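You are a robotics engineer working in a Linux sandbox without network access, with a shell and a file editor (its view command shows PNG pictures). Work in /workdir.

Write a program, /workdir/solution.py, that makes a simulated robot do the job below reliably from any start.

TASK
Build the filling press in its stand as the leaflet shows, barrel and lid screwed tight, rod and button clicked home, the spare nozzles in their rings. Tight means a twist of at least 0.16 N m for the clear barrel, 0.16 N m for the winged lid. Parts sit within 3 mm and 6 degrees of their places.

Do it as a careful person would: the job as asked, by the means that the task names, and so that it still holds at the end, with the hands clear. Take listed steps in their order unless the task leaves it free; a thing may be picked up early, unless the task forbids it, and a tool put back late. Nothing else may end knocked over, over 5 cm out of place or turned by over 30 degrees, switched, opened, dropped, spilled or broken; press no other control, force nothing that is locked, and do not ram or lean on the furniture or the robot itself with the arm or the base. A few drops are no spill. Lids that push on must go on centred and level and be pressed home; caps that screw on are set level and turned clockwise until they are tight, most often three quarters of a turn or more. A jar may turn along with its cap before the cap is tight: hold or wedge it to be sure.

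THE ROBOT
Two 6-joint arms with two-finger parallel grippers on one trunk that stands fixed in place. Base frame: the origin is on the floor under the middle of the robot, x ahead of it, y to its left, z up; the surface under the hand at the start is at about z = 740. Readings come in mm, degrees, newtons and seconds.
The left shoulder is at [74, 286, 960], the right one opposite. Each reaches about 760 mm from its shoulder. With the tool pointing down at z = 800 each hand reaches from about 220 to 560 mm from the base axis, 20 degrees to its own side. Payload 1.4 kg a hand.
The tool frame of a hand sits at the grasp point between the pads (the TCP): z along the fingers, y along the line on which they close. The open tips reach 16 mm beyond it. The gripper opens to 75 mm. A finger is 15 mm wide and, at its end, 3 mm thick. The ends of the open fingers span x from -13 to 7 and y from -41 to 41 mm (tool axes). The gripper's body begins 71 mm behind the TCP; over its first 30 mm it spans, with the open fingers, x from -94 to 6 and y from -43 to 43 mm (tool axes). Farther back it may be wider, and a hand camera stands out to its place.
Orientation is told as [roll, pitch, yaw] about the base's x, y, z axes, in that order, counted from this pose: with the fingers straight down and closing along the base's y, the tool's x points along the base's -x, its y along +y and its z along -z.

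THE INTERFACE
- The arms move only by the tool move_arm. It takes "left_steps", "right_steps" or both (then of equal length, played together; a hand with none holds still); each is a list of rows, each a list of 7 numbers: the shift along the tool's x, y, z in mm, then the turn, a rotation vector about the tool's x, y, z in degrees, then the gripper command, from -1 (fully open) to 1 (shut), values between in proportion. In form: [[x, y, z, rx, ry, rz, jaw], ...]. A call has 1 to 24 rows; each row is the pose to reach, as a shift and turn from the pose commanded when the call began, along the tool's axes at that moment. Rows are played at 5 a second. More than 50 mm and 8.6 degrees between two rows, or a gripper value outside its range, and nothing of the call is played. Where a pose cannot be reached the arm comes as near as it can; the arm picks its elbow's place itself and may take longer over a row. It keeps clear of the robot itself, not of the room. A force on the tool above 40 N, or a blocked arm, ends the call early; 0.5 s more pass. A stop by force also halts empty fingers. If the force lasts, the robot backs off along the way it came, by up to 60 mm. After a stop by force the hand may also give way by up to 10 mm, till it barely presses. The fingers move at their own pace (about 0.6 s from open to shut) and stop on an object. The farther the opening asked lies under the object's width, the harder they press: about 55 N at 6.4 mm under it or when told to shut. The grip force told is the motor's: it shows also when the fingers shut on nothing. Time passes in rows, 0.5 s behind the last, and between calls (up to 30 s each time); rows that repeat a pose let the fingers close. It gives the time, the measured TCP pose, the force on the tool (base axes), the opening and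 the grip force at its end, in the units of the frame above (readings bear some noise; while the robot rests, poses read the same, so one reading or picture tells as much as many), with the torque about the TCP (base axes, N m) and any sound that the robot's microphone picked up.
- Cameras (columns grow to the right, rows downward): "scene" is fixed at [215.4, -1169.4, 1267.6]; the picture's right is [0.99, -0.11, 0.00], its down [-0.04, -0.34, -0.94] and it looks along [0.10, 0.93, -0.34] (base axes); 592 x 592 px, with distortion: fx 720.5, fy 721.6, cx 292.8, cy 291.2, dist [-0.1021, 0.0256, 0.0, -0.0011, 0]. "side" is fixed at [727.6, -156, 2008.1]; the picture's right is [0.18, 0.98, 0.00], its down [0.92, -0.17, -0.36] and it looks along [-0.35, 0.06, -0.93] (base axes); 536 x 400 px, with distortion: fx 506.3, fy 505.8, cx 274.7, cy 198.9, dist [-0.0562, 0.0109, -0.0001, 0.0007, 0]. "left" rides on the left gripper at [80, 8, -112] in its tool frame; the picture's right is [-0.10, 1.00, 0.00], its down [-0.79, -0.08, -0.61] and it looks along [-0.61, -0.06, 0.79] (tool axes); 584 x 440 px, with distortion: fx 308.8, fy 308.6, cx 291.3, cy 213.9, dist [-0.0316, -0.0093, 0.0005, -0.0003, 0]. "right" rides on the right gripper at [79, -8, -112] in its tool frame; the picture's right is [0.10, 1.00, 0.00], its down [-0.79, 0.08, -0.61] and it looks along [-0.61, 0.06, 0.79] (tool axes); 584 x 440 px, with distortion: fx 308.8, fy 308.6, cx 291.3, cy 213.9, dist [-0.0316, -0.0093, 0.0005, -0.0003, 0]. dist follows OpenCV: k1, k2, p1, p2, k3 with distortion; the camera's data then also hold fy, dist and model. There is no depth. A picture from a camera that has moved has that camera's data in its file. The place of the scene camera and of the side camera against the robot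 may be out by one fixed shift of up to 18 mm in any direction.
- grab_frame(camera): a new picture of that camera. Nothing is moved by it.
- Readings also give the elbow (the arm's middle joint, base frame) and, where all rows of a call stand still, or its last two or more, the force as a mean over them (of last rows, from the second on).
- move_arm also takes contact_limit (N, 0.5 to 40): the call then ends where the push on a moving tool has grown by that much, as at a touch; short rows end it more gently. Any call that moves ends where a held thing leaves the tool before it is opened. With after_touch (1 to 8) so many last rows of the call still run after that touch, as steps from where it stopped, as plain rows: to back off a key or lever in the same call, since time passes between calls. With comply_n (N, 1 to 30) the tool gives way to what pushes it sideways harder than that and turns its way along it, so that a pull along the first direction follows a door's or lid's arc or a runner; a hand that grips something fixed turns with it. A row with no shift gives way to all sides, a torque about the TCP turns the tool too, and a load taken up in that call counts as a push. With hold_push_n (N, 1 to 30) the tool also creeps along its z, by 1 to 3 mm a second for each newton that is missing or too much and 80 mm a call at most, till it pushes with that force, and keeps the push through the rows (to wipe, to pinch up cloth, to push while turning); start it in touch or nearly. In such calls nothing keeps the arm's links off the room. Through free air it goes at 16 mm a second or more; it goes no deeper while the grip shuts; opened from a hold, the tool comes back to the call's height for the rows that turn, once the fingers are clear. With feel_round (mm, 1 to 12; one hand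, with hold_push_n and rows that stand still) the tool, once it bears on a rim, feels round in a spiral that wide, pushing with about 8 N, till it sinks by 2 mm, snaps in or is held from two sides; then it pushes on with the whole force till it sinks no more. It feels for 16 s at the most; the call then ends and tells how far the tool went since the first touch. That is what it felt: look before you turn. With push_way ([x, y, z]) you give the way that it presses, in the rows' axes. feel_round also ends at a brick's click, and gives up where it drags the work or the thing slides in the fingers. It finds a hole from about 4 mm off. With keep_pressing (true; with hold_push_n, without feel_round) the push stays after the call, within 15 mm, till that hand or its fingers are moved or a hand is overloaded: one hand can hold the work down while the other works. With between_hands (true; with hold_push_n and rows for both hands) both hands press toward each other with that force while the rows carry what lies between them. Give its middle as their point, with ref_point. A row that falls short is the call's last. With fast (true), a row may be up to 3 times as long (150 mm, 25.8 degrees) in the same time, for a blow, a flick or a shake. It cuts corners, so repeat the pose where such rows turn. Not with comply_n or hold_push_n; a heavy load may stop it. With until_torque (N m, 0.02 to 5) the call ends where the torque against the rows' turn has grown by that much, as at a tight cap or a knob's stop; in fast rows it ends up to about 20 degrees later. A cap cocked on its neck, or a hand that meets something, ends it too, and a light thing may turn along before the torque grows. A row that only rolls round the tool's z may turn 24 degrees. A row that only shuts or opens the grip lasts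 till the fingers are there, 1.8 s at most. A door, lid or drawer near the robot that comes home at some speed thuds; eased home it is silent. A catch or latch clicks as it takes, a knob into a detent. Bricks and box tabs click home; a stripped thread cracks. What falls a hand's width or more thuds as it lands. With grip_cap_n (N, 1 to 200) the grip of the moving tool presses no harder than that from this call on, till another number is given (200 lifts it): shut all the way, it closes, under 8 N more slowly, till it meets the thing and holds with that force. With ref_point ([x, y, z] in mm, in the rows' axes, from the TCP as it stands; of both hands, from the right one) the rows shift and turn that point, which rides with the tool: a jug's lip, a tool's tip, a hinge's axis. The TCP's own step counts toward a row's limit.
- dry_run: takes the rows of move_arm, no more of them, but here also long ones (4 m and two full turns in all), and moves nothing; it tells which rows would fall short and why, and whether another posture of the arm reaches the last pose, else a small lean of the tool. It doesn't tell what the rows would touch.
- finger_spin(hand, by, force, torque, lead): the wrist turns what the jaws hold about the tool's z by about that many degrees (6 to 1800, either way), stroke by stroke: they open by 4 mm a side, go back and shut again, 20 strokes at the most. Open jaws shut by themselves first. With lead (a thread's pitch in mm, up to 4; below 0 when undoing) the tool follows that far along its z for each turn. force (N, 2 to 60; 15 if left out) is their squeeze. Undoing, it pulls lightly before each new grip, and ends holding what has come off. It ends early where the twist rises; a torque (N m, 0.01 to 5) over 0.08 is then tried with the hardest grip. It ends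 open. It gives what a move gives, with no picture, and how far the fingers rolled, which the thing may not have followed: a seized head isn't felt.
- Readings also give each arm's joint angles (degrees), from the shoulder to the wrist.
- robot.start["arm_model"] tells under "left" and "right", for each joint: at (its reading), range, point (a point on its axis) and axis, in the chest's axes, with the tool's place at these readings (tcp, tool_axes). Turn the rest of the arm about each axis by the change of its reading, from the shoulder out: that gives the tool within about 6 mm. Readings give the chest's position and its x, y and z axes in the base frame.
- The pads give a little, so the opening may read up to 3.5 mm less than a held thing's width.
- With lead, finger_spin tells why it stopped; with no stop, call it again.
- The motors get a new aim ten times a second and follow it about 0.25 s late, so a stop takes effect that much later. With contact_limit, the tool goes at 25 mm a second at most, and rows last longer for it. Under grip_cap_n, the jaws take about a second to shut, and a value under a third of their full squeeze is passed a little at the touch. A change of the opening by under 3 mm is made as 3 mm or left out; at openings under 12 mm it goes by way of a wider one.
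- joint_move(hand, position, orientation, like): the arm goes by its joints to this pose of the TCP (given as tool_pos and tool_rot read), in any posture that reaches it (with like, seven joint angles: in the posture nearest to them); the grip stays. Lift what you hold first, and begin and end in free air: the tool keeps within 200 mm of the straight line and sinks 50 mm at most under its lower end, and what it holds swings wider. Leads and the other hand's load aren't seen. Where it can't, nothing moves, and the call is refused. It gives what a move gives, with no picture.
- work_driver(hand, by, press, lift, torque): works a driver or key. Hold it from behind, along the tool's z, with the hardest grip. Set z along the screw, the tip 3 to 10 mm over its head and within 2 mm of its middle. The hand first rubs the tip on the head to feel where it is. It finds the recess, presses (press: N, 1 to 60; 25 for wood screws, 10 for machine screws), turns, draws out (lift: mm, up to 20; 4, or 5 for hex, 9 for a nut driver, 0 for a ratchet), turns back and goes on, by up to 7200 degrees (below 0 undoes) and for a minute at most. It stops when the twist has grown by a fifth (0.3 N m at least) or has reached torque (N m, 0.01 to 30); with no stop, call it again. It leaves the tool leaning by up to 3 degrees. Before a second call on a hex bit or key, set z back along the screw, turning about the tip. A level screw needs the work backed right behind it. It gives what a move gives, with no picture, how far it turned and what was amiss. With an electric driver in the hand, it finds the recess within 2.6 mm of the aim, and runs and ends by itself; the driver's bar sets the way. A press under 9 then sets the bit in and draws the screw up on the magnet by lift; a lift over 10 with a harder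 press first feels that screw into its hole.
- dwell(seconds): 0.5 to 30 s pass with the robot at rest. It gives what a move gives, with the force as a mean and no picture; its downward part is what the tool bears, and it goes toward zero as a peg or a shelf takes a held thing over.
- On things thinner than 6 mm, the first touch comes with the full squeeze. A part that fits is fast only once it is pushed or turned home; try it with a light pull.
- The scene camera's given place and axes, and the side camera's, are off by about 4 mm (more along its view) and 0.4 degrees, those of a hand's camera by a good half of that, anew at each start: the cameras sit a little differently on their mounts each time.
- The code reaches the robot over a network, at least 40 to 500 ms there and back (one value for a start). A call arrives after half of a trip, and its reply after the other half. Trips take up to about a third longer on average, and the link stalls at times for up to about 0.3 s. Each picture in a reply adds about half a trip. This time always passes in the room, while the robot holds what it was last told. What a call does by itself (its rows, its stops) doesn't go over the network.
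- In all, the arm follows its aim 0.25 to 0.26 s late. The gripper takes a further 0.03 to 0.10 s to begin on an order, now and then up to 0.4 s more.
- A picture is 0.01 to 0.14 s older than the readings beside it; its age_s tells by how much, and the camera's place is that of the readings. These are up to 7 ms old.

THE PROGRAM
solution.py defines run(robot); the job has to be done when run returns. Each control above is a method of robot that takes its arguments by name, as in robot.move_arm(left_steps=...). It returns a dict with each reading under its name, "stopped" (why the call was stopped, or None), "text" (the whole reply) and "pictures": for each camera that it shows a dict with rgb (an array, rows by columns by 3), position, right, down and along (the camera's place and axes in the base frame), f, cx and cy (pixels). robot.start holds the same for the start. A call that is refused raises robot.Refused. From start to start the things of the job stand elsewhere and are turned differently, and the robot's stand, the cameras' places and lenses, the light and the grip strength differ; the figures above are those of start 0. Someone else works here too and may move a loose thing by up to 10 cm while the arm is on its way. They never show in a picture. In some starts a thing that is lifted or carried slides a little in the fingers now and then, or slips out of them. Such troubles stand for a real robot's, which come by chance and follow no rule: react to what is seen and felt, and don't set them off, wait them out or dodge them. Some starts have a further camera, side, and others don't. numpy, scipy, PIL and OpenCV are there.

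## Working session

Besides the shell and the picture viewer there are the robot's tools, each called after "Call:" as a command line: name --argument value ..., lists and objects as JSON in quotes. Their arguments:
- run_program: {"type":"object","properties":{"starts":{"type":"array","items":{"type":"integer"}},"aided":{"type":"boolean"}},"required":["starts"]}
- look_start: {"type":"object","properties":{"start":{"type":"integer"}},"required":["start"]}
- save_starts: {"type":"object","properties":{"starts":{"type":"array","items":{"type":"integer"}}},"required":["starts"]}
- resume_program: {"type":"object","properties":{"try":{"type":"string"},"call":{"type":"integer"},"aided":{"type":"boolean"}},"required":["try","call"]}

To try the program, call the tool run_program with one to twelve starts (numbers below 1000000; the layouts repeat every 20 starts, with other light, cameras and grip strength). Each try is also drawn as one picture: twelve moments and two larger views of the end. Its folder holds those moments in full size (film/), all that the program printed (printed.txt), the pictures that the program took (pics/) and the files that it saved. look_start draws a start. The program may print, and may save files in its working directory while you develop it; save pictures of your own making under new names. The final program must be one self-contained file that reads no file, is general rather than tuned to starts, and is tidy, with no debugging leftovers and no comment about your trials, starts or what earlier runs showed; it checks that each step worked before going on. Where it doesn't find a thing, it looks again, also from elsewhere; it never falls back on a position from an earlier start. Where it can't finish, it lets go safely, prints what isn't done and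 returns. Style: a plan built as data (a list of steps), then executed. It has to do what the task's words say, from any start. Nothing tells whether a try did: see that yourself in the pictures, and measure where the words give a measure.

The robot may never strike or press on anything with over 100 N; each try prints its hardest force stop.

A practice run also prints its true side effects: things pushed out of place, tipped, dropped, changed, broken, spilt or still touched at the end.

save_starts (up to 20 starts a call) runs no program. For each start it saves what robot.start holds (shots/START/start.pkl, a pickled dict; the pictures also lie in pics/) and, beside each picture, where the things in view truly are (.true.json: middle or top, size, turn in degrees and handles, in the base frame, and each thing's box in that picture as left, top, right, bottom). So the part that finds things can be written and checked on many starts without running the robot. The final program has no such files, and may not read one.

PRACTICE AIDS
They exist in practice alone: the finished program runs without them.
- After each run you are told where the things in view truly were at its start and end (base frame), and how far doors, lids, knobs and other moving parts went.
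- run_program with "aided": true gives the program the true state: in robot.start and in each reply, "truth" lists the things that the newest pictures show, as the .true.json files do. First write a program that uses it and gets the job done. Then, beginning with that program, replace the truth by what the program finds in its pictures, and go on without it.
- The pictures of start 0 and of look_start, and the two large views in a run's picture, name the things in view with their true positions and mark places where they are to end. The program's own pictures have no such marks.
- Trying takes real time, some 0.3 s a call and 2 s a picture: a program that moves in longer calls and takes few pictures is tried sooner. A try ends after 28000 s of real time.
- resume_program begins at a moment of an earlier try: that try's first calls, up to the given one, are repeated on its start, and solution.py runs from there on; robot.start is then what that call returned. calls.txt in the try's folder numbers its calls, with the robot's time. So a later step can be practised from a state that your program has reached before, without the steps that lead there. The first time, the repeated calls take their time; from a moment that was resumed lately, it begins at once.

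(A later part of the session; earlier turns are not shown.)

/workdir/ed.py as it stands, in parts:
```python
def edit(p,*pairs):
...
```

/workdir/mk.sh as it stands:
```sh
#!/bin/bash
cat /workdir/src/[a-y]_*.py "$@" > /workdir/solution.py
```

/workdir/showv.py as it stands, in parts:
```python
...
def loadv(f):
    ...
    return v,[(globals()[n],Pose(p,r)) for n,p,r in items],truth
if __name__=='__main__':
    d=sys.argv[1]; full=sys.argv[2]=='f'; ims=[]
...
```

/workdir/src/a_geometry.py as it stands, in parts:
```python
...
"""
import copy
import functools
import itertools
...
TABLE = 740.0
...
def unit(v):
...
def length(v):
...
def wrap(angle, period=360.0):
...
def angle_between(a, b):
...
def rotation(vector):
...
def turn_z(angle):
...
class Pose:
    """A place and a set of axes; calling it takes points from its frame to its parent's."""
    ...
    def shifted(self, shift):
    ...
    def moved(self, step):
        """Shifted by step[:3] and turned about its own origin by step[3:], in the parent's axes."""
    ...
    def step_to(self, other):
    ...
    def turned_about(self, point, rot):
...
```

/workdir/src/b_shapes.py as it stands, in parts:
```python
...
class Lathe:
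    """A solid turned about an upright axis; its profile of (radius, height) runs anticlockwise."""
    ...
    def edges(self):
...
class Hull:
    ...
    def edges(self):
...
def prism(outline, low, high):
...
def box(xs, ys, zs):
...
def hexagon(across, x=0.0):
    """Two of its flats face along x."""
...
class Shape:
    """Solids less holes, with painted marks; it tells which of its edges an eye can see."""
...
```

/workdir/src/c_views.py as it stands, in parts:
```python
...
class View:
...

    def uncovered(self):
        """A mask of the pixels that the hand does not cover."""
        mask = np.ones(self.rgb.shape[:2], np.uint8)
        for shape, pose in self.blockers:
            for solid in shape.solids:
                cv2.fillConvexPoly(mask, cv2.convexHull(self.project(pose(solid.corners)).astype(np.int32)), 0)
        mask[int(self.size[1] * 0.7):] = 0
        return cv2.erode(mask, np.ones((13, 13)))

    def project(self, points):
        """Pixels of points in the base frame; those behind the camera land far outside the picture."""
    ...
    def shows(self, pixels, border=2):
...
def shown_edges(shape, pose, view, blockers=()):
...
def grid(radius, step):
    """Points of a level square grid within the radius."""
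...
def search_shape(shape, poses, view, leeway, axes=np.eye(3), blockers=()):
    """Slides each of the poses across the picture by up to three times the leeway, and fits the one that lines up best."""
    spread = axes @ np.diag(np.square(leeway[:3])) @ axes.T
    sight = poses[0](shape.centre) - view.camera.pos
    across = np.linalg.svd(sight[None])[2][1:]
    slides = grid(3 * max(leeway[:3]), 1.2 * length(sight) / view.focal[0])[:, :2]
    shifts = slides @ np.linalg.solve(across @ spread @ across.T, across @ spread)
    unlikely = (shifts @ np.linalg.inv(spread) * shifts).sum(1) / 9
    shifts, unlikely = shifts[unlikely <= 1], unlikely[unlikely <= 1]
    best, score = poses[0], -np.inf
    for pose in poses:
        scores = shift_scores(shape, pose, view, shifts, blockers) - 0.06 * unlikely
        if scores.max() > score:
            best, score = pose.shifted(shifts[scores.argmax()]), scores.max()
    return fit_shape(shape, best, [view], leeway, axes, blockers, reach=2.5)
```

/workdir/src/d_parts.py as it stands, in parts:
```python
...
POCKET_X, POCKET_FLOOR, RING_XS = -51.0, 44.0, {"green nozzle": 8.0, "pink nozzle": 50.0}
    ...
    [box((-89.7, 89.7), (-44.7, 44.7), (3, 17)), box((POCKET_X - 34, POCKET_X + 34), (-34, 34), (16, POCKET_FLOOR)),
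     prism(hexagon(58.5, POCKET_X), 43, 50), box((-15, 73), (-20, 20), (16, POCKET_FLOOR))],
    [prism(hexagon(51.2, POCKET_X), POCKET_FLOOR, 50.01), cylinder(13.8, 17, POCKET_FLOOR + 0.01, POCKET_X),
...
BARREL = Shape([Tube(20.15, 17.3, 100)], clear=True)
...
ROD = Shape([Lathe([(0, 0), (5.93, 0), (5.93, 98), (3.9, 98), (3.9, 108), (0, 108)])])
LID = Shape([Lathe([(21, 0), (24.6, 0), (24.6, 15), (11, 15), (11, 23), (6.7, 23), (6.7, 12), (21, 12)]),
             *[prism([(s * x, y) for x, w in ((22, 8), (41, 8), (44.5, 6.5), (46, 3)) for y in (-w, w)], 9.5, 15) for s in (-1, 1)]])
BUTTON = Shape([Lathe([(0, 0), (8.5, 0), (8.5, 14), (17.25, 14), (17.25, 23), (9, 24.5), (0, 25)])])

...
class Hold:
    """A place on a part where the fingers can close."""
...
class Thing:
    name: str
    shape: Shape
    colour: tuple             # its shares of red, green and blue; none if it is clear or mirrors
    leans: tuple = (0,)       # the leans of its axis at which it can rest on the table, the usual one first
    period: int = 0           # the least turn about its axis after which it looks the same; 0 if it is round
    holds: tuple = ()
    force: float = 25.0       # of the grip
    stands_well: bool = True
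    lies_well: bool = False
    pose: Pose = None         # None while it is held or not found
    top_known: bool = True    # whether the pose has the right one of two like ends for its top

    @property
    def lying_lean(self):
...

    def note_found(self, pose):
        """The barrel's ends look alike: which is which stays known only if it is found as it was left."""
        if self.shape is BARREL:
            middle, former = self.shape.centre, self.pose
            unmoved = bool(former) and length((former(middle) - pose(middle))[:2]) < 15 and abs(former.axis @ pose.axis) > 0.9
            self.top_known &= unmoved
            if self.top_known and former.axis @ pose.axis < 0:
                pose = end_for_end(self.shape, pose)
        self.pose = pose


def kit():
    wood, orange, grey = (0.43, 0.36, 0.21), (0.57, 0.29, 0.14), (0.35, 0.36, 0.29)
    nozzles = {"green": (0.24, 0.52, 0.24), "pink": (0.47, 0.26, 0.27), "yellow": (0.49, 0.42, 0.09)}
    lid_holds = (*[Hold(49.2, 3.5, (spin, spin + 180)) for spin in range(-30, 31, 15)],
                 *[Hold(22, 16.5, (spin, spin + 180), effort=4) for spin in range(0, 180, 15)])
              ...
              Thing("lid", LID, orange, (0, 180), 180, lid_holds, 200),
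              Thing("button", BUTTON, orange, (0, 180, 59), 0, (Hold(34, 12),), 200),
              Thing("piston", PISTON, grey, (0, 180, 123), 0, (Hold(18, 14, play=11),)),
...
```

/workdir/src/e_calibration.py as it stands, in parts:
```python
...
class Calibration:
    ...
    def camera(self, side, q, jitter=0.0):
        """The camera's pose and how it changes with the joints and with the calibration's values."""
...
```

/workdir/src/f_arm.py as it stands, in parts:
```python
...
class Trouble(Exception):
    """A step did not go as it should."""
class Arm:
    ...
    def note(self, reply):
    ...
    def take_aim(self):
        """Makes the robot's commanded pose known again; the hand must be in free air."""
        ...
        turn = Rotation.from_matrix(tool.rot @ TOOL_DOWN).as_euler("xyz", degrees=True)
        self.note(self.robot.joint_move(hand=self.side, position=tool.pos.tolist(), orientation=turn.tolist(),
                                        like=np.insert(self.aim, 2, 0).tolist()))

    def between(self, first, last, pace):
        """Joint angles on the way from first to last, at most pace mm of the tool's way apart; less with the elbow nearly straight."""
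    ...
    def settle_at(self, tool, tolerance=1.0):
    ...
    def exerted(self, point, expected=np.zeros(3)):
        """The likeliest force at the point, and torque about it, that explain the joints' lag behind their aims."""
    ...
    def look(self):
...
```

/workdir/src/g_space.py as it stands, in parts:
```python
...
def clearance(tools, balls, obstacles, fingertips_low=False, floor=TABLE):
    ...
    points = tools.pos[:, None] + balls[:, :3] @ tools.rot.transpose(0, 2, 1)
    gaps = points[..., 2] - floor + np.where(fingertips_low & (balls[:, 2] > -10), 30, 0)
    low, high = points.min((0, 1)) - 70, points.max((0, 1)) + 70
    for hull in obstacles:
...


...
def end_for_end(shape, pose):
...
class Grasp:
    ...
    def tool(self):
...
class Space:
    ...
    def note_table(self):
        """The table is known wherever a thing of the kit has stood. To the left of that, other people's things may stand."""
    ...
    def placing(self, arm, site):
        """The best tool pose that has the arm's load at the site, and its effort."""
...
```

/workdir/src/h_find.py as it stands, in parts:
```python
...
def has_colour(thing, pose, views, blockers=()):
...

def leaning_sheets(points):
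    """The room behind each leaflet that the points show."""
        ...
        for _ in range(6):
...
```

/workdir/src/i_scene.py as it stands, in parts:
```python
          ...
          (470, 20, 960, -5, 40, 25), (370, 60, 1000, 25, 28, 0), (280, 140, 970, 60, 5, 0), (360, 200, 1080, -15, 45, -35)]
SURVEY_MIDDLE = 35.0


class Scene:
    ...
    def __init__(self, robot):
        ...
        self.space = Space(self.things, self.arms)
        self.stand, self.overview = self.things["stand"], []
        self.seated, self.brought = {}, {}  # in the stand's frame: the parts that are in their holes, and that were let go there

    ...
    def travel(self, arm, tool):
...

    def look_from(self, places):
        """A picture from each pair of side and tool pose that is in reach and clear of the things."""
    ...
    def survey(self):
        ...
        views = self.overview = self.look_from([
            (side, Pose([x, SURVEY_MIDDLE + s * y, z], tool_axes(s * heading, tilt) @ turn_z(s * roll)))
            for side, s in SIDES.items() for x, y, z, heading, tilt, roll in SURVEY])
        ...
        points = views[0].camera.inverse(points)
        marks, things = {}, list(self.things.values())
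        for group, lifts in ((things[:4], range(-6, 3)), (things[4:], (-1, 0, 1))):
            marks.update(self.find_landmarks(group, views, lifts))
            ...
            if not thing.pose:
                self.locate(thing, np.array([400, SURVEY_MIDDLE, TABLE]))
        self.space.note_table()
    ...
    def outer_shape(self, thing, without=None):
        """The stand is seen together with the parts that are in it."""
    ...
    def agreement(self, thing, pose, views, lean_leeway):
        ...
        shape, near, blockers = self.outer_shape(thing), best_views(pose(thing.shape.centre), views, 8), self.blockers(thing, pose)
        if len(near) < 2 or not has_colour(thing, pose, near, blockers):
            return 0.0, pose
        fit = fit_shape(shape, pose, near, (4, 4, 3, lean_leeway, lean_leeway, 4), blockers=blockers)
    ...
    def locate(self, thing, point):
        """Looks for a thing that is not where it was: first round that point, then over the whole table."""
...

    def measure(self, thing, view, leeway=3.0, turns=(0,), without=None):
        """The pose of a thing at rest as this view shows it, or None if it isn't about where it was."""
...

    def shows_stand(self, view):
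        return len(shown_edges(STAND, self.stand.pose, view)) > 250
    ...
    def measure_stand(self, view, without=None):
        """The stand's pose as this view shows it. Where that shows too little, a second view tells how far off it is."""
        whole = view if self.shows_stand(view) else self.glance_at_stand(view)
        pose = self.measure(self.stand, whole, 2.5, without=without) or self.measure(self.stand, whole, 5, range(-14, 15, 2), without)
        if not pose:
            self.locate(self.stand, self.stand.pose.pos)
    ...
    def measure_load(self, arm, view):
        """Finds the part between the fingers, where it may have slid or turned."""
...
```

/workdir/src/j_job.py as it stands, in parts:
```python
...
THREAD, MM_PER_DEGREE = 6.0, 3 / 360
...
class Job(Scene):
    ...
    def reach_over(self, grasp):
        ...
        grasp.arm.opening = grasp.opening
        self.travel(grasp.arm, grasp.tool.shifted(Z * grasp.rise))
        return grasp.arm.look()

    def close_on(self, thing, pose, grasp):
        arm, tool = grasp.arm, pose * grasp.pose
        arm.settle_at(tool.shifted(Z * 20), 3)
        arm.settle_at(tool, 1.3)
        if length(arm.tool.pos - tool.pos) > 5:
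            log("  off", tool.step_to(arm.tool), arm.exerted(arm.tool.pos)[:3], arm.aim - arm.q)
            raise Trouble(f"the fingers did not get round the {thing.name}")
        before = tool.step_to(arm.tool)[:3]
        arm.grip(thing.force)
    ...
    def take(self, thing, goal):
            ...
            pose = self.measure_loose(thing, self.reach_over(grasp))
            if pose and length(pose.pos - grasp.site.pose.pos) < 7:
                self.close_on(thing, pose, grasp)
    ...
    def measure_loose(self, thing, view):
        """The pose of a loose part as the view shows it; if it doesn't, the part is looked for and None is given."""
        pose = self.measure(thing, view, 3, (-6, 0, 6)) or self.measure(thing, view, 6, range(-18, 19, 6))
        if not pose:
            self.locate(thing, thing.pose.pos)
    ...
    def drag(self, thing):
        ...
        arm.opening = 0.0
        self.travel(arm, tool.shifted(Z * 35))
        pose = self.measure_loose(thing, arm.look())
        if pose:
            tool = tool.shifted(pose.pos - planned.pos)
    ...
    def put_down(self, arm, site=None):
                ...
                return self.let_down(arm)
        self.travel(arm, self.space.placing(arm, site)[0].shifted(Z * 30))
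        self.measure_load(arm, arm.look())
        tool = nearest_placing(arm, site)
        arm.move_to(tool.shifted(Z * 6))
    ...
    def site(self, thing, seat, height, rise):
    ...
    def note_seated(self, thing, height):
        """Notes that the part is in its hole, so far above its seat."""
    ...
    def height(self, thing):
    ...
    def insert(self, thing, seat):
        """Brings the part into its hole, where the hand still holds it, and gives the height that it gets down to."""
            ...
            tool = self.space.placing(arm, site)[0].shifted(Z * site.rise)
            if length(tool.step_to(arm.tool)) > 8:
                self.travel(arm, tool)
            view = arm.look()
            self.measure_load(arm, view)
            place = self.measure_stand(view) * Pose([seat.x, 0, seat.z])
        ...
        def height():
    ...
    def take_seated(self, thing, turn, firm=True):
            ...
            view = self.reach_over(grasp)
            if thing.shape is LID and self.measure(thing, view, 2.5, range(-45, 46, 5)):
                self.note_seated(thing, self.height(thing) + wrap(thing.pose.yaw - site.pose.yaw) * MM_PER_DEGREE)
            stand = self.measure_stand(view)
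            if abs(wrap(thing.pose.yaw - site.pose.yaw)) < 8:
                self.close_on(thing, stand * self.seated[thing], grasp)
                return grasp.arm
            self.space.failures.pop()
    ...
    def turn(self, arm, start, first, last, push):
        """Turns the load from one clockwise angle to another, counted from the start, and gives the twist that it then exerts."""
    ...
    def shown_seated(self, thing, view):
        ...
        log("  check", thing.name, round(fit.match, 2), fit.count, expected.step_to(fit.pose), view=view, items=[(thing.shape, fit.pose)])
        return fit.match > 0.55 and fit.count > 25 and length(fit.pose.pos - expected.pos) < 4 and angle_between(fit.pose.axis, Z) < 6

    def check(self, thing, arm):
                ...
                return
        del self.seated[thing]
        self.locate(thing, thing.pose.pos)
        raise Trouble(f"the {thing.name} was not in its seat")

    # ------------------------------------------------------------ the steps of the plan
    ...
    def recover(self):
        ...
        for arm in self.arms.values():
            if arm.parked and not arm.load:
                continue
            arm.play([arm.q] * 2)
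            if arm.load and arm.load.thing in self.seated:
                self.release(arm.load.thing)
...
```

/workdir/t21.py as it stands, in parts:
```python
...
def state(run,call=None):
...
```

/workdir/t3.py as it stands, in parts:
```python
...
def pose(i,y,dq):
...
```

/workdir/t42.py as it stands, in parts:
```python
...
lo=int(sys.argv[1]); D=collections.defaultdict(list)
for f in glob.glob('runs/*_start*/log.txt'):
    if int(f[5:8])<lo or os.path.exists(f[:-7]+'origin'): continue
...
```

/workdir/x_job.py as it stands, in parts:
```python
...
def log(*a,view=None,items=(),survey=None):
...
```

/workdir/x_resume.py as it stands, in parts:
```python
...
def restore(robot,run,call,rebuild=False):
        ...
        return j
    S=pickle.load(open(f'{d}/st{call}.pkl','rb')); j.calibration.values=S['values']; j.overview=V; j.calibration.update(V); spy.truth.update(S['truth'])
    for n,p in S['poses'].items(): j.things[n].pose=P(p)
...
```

```bash
cd /workdir && cat > t43.py <<'EOF'
from showv import *
import re
def cases(kind,name,lo=43):
    out=[]
    for d in sorted(glob.glob('runs/*_start*')):
        if int(d[5:8])<lo or os.path.exists(d+'/origin') or not os.path.exists(d+'/log.txt'): continue
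        S={}
        for m in re.finditer(r'(\d+)\s+%s %s (0\.\d+|1\.0) (\d+) \[(.*)\]'%(kind,name),open(d+'/log.txt').read()): S[m[1]]=(float(m[2]),np.array(m[4].split(),float))
        for c,(m,step) in S.items():
            f=f'{d}/v{c}_{kind}_{name}.pkl'.replace(' ','-')
            if os.path.exists(f):
                v,items,truth=loadv(f); p=items[0][1]; out.append((d[5:],c,m,v,Pose(p.pos-step[:3],rotation(-step[3:])@p.rot),items,truth))
    return out
if __name__=='__main__':
  def lid(r,w): return Shape([Lathe([(21, 0), (r, 0), (r, 15), (11, 15), (11, 23), (6.7, 23), (6.7, 12), (21, 12)]),
             *[prism([(s * (x+w*(x>30)), y) for x, ww in ((22, 8), (41, 8), (44.5, 6.5), (46, 3)) for y in (-ww, ww)], 9.5, 15) for s in (-1, 1)]])
  def button(r,h=23): return Shape([Lathe([(0, 0), (8.5, 0), (8.5, 14), (r, 14), (r, h), (9, 24.5), (0, 25)])])
  def ev(C,sh):
    R=[]
    for d,c,m,v,p,_,_ in C:
        f=search_shape(sh,[p],v,(4,4,4,.3,.3,3)); s=unit(p(sh.centre)-v.camera.pos); R.append((f.match,(f.pose.pos-p.pos)@s,(f.pose.pos-p.pos)[2]))
    R=np.array(R); return np.median(R,0),R.std(0)
  C=cases('measure','lid'); T=[c for c in C if c[4].pos[2]<800 and c[2]>.6]; S=[c for c in C if c[4].pos[2]>800 and c[2]>.6][::3]; K=cases('check','lid')
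  for r,w in ((24.6,0),(24.3,0),(24.0,0),(24.3,-0.7),(24.6,-0.7)): print('lid',r,w,'table',*ev(T,lid(r,w)),'seated',*ev(S,lid(r,w)),'check',*ev(K,lid(r,w)),flush=True)
  T=cases('measure','button'); K=cases('check','button')
  for r,h in ((17.25,23),(17,23),(16.7,23),(17,22),(16.7,22),(16.7,21)): print('button',r,h,'table',*ev(T,button(r,h)),'check',*ev(K,button(r,h)),flush=True)
EOF
python3 t43.py
```

```text
lid 24.6 0 table [ 0.82  1.15 -1.23] [0.05 1.39 1.28] seated [0.83 1.34 0.54] [0.05 1.68 0.98] check [0.79 1.87 0.69] [0.05 1.48 1.07]
lid 24.3 0 table [ 0.8  -0.29 -0.28] [0.04 1.37 1.34] seated [ 0.8  -0.18  1.04] [0.06 1.69 0.92] check [0.77 0.5  0.95] [0.06 1.36 0.82]
lid 24.0 0 table [ 0.74 -1.9   0.82] [0.05 1.33 1.45] seated [ 0.78 -1.41  1.44] [0.07 1.76 0.98] check [ 0.74 -1.08  1.46] [0.08 1.27 0.81]
lid 24.3 -0.7 table [ 0.82 -0.63  0.13] [0.05 1.4  1.37] seated [ 0.81 -0.42  1.1 ] [0.05 1.79 0.98] check [0.78 0.24 0.97] [0.05 1.25 0.78]
lid 24.6 -0.7 table [ 0.81  1.05 -1.03] [0.05 1.45 1.34] seated [0.79 1.12 0.59] [0.05 1.71 0.99] check [0.78 1.48 0.82] [0.05 1.38 1.  ]
button 17.25 23 table [ 0.87  4.4  -3.18] [0.06 2.07 2.6 ] check [ 0.83  2.64 -1.17] [0.04 1.62 0.99]
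button 17 23 table [ 0.91  2.12 -1.76] [0.04 1.86 2.4 ] check [ 0.89  1.   -0.42] [0.05 1.41 0.91]
button 16.7 23 table [ 0.95 -0.38 -0.08] [0.04 1.69 2.27] check [ 0.92 -0.94  0.44] [0.04 1.4  1.04]
button 17 22 table [0.77 0.01 0.04] [0.1  2.14 2.42] check [ 0.72 -2.11  1.46] [0.09 1.64 0.85]
button 16.7 22 table [ 0.85 -2.72  1.63] [0.08 1.75 2.25] check [ 0.83 -3.56  2.28] [0.07 1.42 1.08]
button 16.7 21 table [ 0.66 -2.36  1.99] [0.06 2.27 2.36] check [ 0.65 -3.78  3.26] [0.05 1.48 1.64]
```

```bash
cd /workdir && cat > t44.py <<'EOF'
from t43 import *
def ev(C):
    R=[]
    for d,c,m,v,p,items,_ in C:
        sh=items[0][0]; f=search_shape(sh,[p],v,(4,4,4,.3,.3,3),blockers=items[1:]); s=p(sh.centre)-v.camera.pos; R.append((f.match,(f.pose.pos-p.pos)@unit(s),(f.pose.pos-p.pos)[2],length(s)))
    R=np.array(R); return len(R),np.median(R,0),R.std(0)
for n in ('stand','ring','piston','barrel','rod','green nozzle','pink nozzle','yellow nozzle'):
    C=[c for c in cases('measure',n) if c[2]>.6]
    if n=='stand': C=[c for c in C if len(c[5])<5][::2]
    print(n,*ev(C),flush=True)
    if n!='stand': print('   check',*ev([c for c in cases('check',n) if c[2]>.5]))
EOF
python3 t44.py
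```

```text
stand 64 [  0.82  -0.88   1.29 199.94] [ 0.08  1.24  1.36 20.86]
ring 24 [  0.95   1.62  -0.94 180.17] [ 0.04  1.7   1.35 10.68]
   check 16 [  0.87  -0.01  -0.15 171.98] [0.05 0.31 0.37 8.89]
piston 16 [  0.88   0.01   0.15 181.86] [ 0.05  1.9   1.35 10.8 ]
   check 16 [  0.65  -0.61   0.59 229.74] [ 0.1   0.76  0.79 44.71]
barrel 44 [  0.75  -1.47   1.15 195.31] [ 0.07  2.26  2.31 15.75]
   check 17 [  0.69  -1.83   1.86 186.05] [ 0.06  1.54  1.26 13.43]
rod 14 [  0.84   0.87   0.15 188.85] [ 0.1   1.25  0.75 14.03]
   check 14 [  0.78   2.4   -1.39 182.38] [ 0.1   1.25  1.14 11.75]
green nozzle 16 [  0.88  -0.38   0.87 185.99] [0.04 1.36 1.34 9.17]
   check 16 [  0.77  -0.25  -0.08 177.39] [0.03 0.68 0.44 7.76]
pink nozzle 18 [  0.91  -0.96   1.56 189.58] [ 0.03  1.64  1.67 10.85]
   check 16 [  0.78  -0.83   0.78 184.11] [ 0.07  0.88  0.78 10.65]
yellow nozzle 22 [  0.86  -1.46   1.34 190.56] [ 0.08  2.67  2.31 11.6 ]
   check 16 [  0.7   -3.58   2.36 188.76] [ 0.04  1.22  0.99 10.18]
```

```bash
cd /workdir && cp -r src bak/src_046 && cat > e47.py <<'EOF'
from ed import *
edit('src/d_parts.py',
 ('prism(hexagon(58.5, POCKET_X), 43, 50), box((-15, 73), (-20, 20), (16, POCKET_FLOOR))],',
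  'prism(hexagon(58.5, POCKET_X), 43, 50), box((-15, 73), (-20, 20), (16, POCKET_FLOOR)), box((-5, 5), (-5, 5), (0, 4))],'),
 ('(21, 0), (24.6, 0), (24.6, 15)','(21, 0), (24.4, 0), (24.4, 15)'),
 ('((22, 8), (41, 8), (44.5, 6.5), (46, 3))','((22, 8), (40.5, 8), (44, 6.5), (45.5, 3))'),
 ('(17.25, 14), (17.25, 23)','(16.75, 14), (16.75, 23)'),
 ('Hold(49.2, 3.5','Hold(48.8, 3.5'),('Hold(34, 12)','Hold(33.5, 12)'),
 ('''    top_known: bool = True    # whether the pose has the right one of two like ends for its top
''','''    top_known: bool = True    # whether the pose has the right one of two like ends for its top
    confirmed: bool = False   # whether it has just been found again where it was
'''))
between('src/d_parts.py','    def note_found','def kit','''    def note_found(self, pose):
        """The barrel's ends look alike: which is which stays known only if it is found as it was left."""
        middle, former = self.shape.centre, self.pose
        self.confirmed = bool(former) and length((former(middle) - pose(middle))[:2]) < 15 and abs(former.axis @ pose.axis) > 0.9
        if self.shape is BARREL:
            self.top_known &= self.confirmed
            if self.top_known and former.axis @ pose.axis < 0:
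                pose = end_for_end(self.shape, pose)
        self.pose = pose


''')
edit('src/c_views.py',
 ('''    sight = poses[0](shape.centre) - view.camera.pos
''','''    edges = shown_edges(shape, poses[len(poses) // 2], view, blockers)
    sight = poses[len(poses) // 2](edges[:, :3].mean(0) if len(edges) else shape.centre) - view.camera.pos
'''),
 ('''    def uncovered(self):''','''    def forget_picture(self):
        self.rgb = self.tone = self.grain = self.lines = None

    def uncovered(self):'''))
edit('src/h_find.py',
 ('''def leaning_sheets(points):''','''def table_brightness(point, radius, views):
    """How bright the plane of the table mostly is round the point."""
    values = []
    for view in views:
        pixels = view.project(grid(radius, radius / 5) + [*point[:2], TABLE])
        columns, rows = pixels[view.shows(pixels)].astype(int).T
        values += list(view.tone[rows, columns].mean(1)[view.uncovered()[rows, columns] > 0])
    return np.median(values) if values else np.nan


def leaning_sheets(points):'''))
edit('src/f_arm.py',
 ('''        self.note(self.robot.joint_move(hand=self.side, position=tool.pos.tolist(), orientation=turn.tolist(),
                                        like=np.insert(self.aim, 2, 0).tolist()))
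''','''        with contextlib.suppress(self.robot.Refused):
            self.note(self.robot.joint_move(hand=self.side, position=tool.pos.tolist(), orientation=turn.tolist(),
                                            like=np.insert(self.aim, 2, 0).tolist()))
'''))
edit('src/a_geometry.py',('import copy\n','import contextlib\nimport copy\n'))
edit('src/g_space.py',
 ('''    gaps = points[..., 2] - floor + np.where(fingertips_low & (balls[:, 2] > -10), 30, 0)
''','''    gaps = points[..., 2] - floor + fingertips_low * np.select([balls[:, 2] > -10, balls[:, 2] < -70], [30, -8])
'''))
edit('src/i_scene.py',
 ('SURVEY_MIDDLE = 35.0\n','TABLE_MIDDLE = np.array([400, 35, TABLE])\n'),
 ('SURVEY_MIDDLE + s * y','TABLE_MIDDLE[1] + s * y'),('np.array([400, SURVEY_MIDDLE, TABLE])','TABLE_MIDDLE'),
 ('''        self.stand, self.overview = self.things["stand"], []
''','''        self.stand, self.overview, self.brightness = self.things["stand"], [], 0.0
'''),
 ('''    def look_from(self, places):''','''    def look_at_close(self, arm, tool):
        """A picture from the pose in which fine work is to begin."""
        self.travel(arm, tool)
        arm.take_aim()
        return arm.look()

    def look_from(self, places):'''),
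 ('''        marks, things = {}, list(self.things.values())
''','''        self.brightness = table_brightness(TABLE_MIDDLE, 120, views)
        marks, things = {}, list(self.things.values())
'''),
 ('''                self.locate(thing, TABLE_MIDDLE)
        self.space.note_table()
''','''                self.locate(thing, TABLE_MIDDLE)
        self.space.note_table()
        for view in views:
            view.forget_picture()
'''),
 ('''        if len(near) < 2 or not has_colour(thing, pose, near, blockers):
''','''        over_floor = not thing.colour and table_brightness(pose(shape.centre), 35, near) < 0.33 * self.brightness
        if len(near) < 2 or over_floor or not has_colour(thing, pose, near, blockers):
'''))
between('src/i_scene.py','    def measure(self, thing','    def shows_stand','''    def measure(self, thing, view, least, without=None, turn=6):
        """The pose of a thing at rest as this view shows it, or None if it isn't about where it was."""
        shape, middle = self.outer_shape(thing, without), thing.pose(thing.shape.centre)
        blockers = self.blockers(thing, thing.pose) + ([(without.shape, without.pose)] if without else [])

        def search(pose, leeway, most_turn):
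            step = 200 / thing.shape.radius
            turns = np.arange(-(most_turn // step), most_turn // step + 1) * step
            poses = [pose.turned_about(middle, turn_z(angle)) for angle in turns]
            return search_shape(shape, poses, view, (*leeway, 0.2, 0.2, 3), blockers=blockers)

        fit = first = search(thing.pose, (3, 3, 1.8), turn)
        if fit.match < 0.7:
            wider = search(search(thing.pose, (6, 6, 4), turn + 12).pose, (3, 3, 1.8), 0)
            fit = wider if wider.match > fit.match + 0.04 else fit
        log("  measure", thing.name, round(fit.match, 2), fit.count, thing.pose.step_to(fit.pose), round(first.match, 2), view=view, items=[(shape, fit.pose)])
        if fit.match < least or fit.count < 40:
            return None
        thing.pose = thing.pose.moved(thing.pose.step_to(fit.pose) * [1, 1, 0, 0, 0, 1])
        return fit.pose

''')
edit('src/i_scene.py',
 ('''        pose = self.measure(self.stand, whole, 2.5, without=without) or self.measure(self.stand, whole, 5, range(-14, 15, 2), without)
''','''        pose = self.measure(self.stand, whole, FAINT_MATCH if self.stand.confirmed else 0.5, without, turn=0)
        self.stand.confirmed = False
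'''),
 ('TABLE_MIDDLE = np.array([400, 35, TABLE])\n','TABLE_MIDDLE = np.array([400, 35, TABLE])\nGOOD_MATCH, FAINT_MATCH = 0.55, 0.38  # a faint match counts only where other views bear it out\n'))
edit('src/j_job.py',
 ('''        self.travel(grasp.arm, grasp.tool.shifted(Z * grasp.rise))
        return grasp.arm.look()
''','''        return self.look_at_close(grasp.arm, grasp.tool.shifted(Z * grasp.rise))
'''),
 ('''        arm.settle_at(tool.shifted(Z * 20), 3)
        arm.settle_at(tool, 1.3)
        if length(arm.tool.pos - tool.pos) > 5:
            log("  off", tool.step_to(arm.tool), arm.exerted(arm.tool.pos)[:3], arm.aim - arm.q)
            raise Trouble(f"the fingers did not get round the {thing.name}")
''','''        for up, tolerance in ((grasp.rise, 6), (20, 3), (0, 1.3)):
            if up < grasp.rise or length((arm.tool.pos - tool.pos)[:2]) > tolerance:
                arm.settle_at(tool.shifted(Z * up), tolerance)
                if length(arm.tool.pos - tool.pos - Z * up) > tolerance + 4:
                    log("  off", up, tool.step_to(arm.tool), arm.exerted(arm.tool.pos)[:3], arm.aim - arm.q)
                    raise Trouble(f"the fingers did not get round the {thing.name}")
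'''),
 ('length(pose.pos - grasp.site.pose.pos) < 7','length((pose.pos - grasp.site.pose.pos)[:2]) < 7'),
 ('''        pose = self.measure(thing, view, 3, (-6, 0, 6)) or self.measure(thing, view, 6, range(-18, 19, 6))
''','''        pose = self.measure(thing, view, FAINT_MATCH if thing.confirmed else GOOD_MATCH)
        thing.confirmed = False
'''),
 ('''        self.travel(arm, tool.shifted(Z * 35))
        pose = self.measure_loose(thing, arm.look())
''','''        pose = self.measure_loose(thing, self.look_at_close(arm, tool.shifted(Z * 35)))
'''),
 ('''        self.travel(arm, self.space.placing(arm, site)[0].shifted(Z * 30))
        self.measure_load(arm, arm.look())
''','''        self.measure_load(arm, self.look_at_close(arm, self.space.placing(arm, site)[0].shifted(Z * 30)))
'''),
 ('''            if length(tool.step_to(arm.tool)) > 8:
                self.travel(arm, tool)
            view = arm.look()
''','''            view = self.look_at_close(arm, tool) if length(tool.step_to(arm.tool)) > 8 else arm.look()
'''),
 ('''            if thing.shape is LID and self.measure(thing, view, 2.5, range(-45, 46, 5)):
                self.note_seated(thing, self.height(thing) + wrap(thing.pose.yaw - site.pose.yaw) * MM_PER_DEGREE)
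            stand = self.measure_stand(view)
            if abs(wrap(thing.pose.yaw - site.pose.yaw)) < 8:
                self.close_on(thing, stand * self.seated[thing], grasp)
''','''            pose = thing.shape is LID and self.measure(thing, view, GOOD_MATCH, turn=45)
            if pose:
                self.note_seated(thing, self.height(thing) + wrap(pose.yaw - site.pose.yaw) * MM_PER_DEGREE)
            else:
                pose = self.measure_stand(view) * self.seated[thing]
            if abs(wrap(pose.yaw - site.pose.yaw)) < 8:
                self.close_on(thing, Pose(pose.pos, turn_z(pose.yaw)), grasp)
'''),
 ('fit.match > 0.55 and fit.count > 25 and length(fit.pose.pos - expected.pos) < 4','fit.match > 0.5 and fit.count > 25 and length(fit.pose.pos - expected.pos) < 4'),
 ('''        del self.seated[thing]
        self.locate(thing, thing.pose.pos)
        raise Trouble(f"the {thing.name} was not in its seat")
''','''        seat, expected = self.seated.pop(thing), thing.pose
        self.locate(thing, expected.pos)
        if length(thing.pose.pos - expected.pos) > 5 or angle_between(thing.pose.axis, Z) > 6:
            raise Trouble(f"the {thing.name} was not in its seat")
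        self.seated[thing], thing.pose = seat, expected
'''),
 ('''            if arm.parked and not arm.load:
                continue
''','''            if arm.parked and not arm.load:
                arm.take_aim()
                continue
'''))
edit('x_resume.py',("j.overview=V;","j.overview=V; j.brightness=table_brightness(TABLE_MIDDLE,120,V);"))
EOF
python3 e47.py && head -22 src/a_geometry.py && grep -n "confirmed" src/*.py
```

```text
"""Builds the filling press in its stand with a two-armed robot.

The hands first photograph the table. From those pictures the program works out how far the
arms truly are from their readings and where the parts lie. It then carries out PLAN: each part
is measured from close by, picked up, measured again in the fingers, set in its place and checked.
Lengths are in mm, angles in degrees, forces in N and torques in N m.
"""
import contextlib
import copy
import functools
import itertools
from dataclasses import dataclass, replace

import cv2
import numpy as np
from scipy.fft import fft2, ifft2
from scipy.linalg import block_diag
from scipy.sparse import coo_matrix
from scipy.sparse.csgraph import connected_components
from scipy.spatial import ConvexHull, distance_matrix
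from scipy.spatial.transform import Rotation

src/d_parts.py:66:    confirmed: bool = False   # whether it has just been found again where it was
src/d_parts.py:75:        self.confirmed = bool(former) and length((former(middle) - pose(middle))[:2]) < 15 and abs(former.axis @ pose.axis) > 0.9
src/d_parts.py:77:            self.top_known &= self.confirmed
src/i_scene.py:206:        pose = self.measure(self.stand, whole, FAINT_MATCH if self.stand.confirmed else 0.5, without, turn=0)
src/i_scene.py:207:        self.stand.confirmed = False
src/j_job.py:127:        pose = self.measure(thing, view, FAINT_MATCH if thing.confirmed else GOOD_MATCH)
src/j_job.py:128:        thing.confirmed = False
```

```bash
cd /workdir && ./mk.sh x_job.py && python3 -c "import solution" && cat > t45.py <<'EOF'
from t43 import *
import t21,time,dev
dev.log=lambda *a,**k:None
for run,call,name in (('046_start27',526,'barrel'),('046_start27',529,'barrel'),('046_start28',114,'stand'),('046_start30',513,'barrel'),('046_start26',174,'barrel'),('046_start26',220,'barrel'),('046_start31',673,'lid')):
    j=t21.state(run,call); v,items,_=loadv(f'runs/{run}/v{call}_measure_{name}.pkl'); t=j.things[name]
    dev.log=lambda *a,**k:print(run,*a,end=' '); t0=time.time(); j.measure(t,v,.5,turn=45 if name=='lid' else 6); print(round(time.time()-t0,1),'s')
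EOF
python3 t45.py
```

```text
046_start27   measure barrel 0.83 203 [-2.   -0.47 -4.   -0.05  0.51  3.48] 0.83 0.0 s
046_start27   measure barrel 0.79 209 [-0.63  4.37 -3.91  0.01  0.5   3.48] 0.79 0.0 s
046_start28   measure stand 0.77 240 [ 0.04  0.8   6.68 -0.52  0.23 -0.65] 0.51 2.3 s
046_start30   measure barrel 0.56 372 [-0.84 -2.48  1.47  0.32  0.18 -0.04] 0.44 0.3 s
046_start26   measure barrel 0.49 356 [-0.75  0.33 -1.48  0.1   0.36 -0.28] 0.49 0.3 s
046_start26   measure barrel 0.31 372 [-0.02  2.74 -1.09 -0.01  0.   -4.16] 0.31 0.3 s
046_start31   measure lid 0.89 310 [3.57 2.58 0.59 0.06 0.24 0.91] 0.89 0.2 s
```

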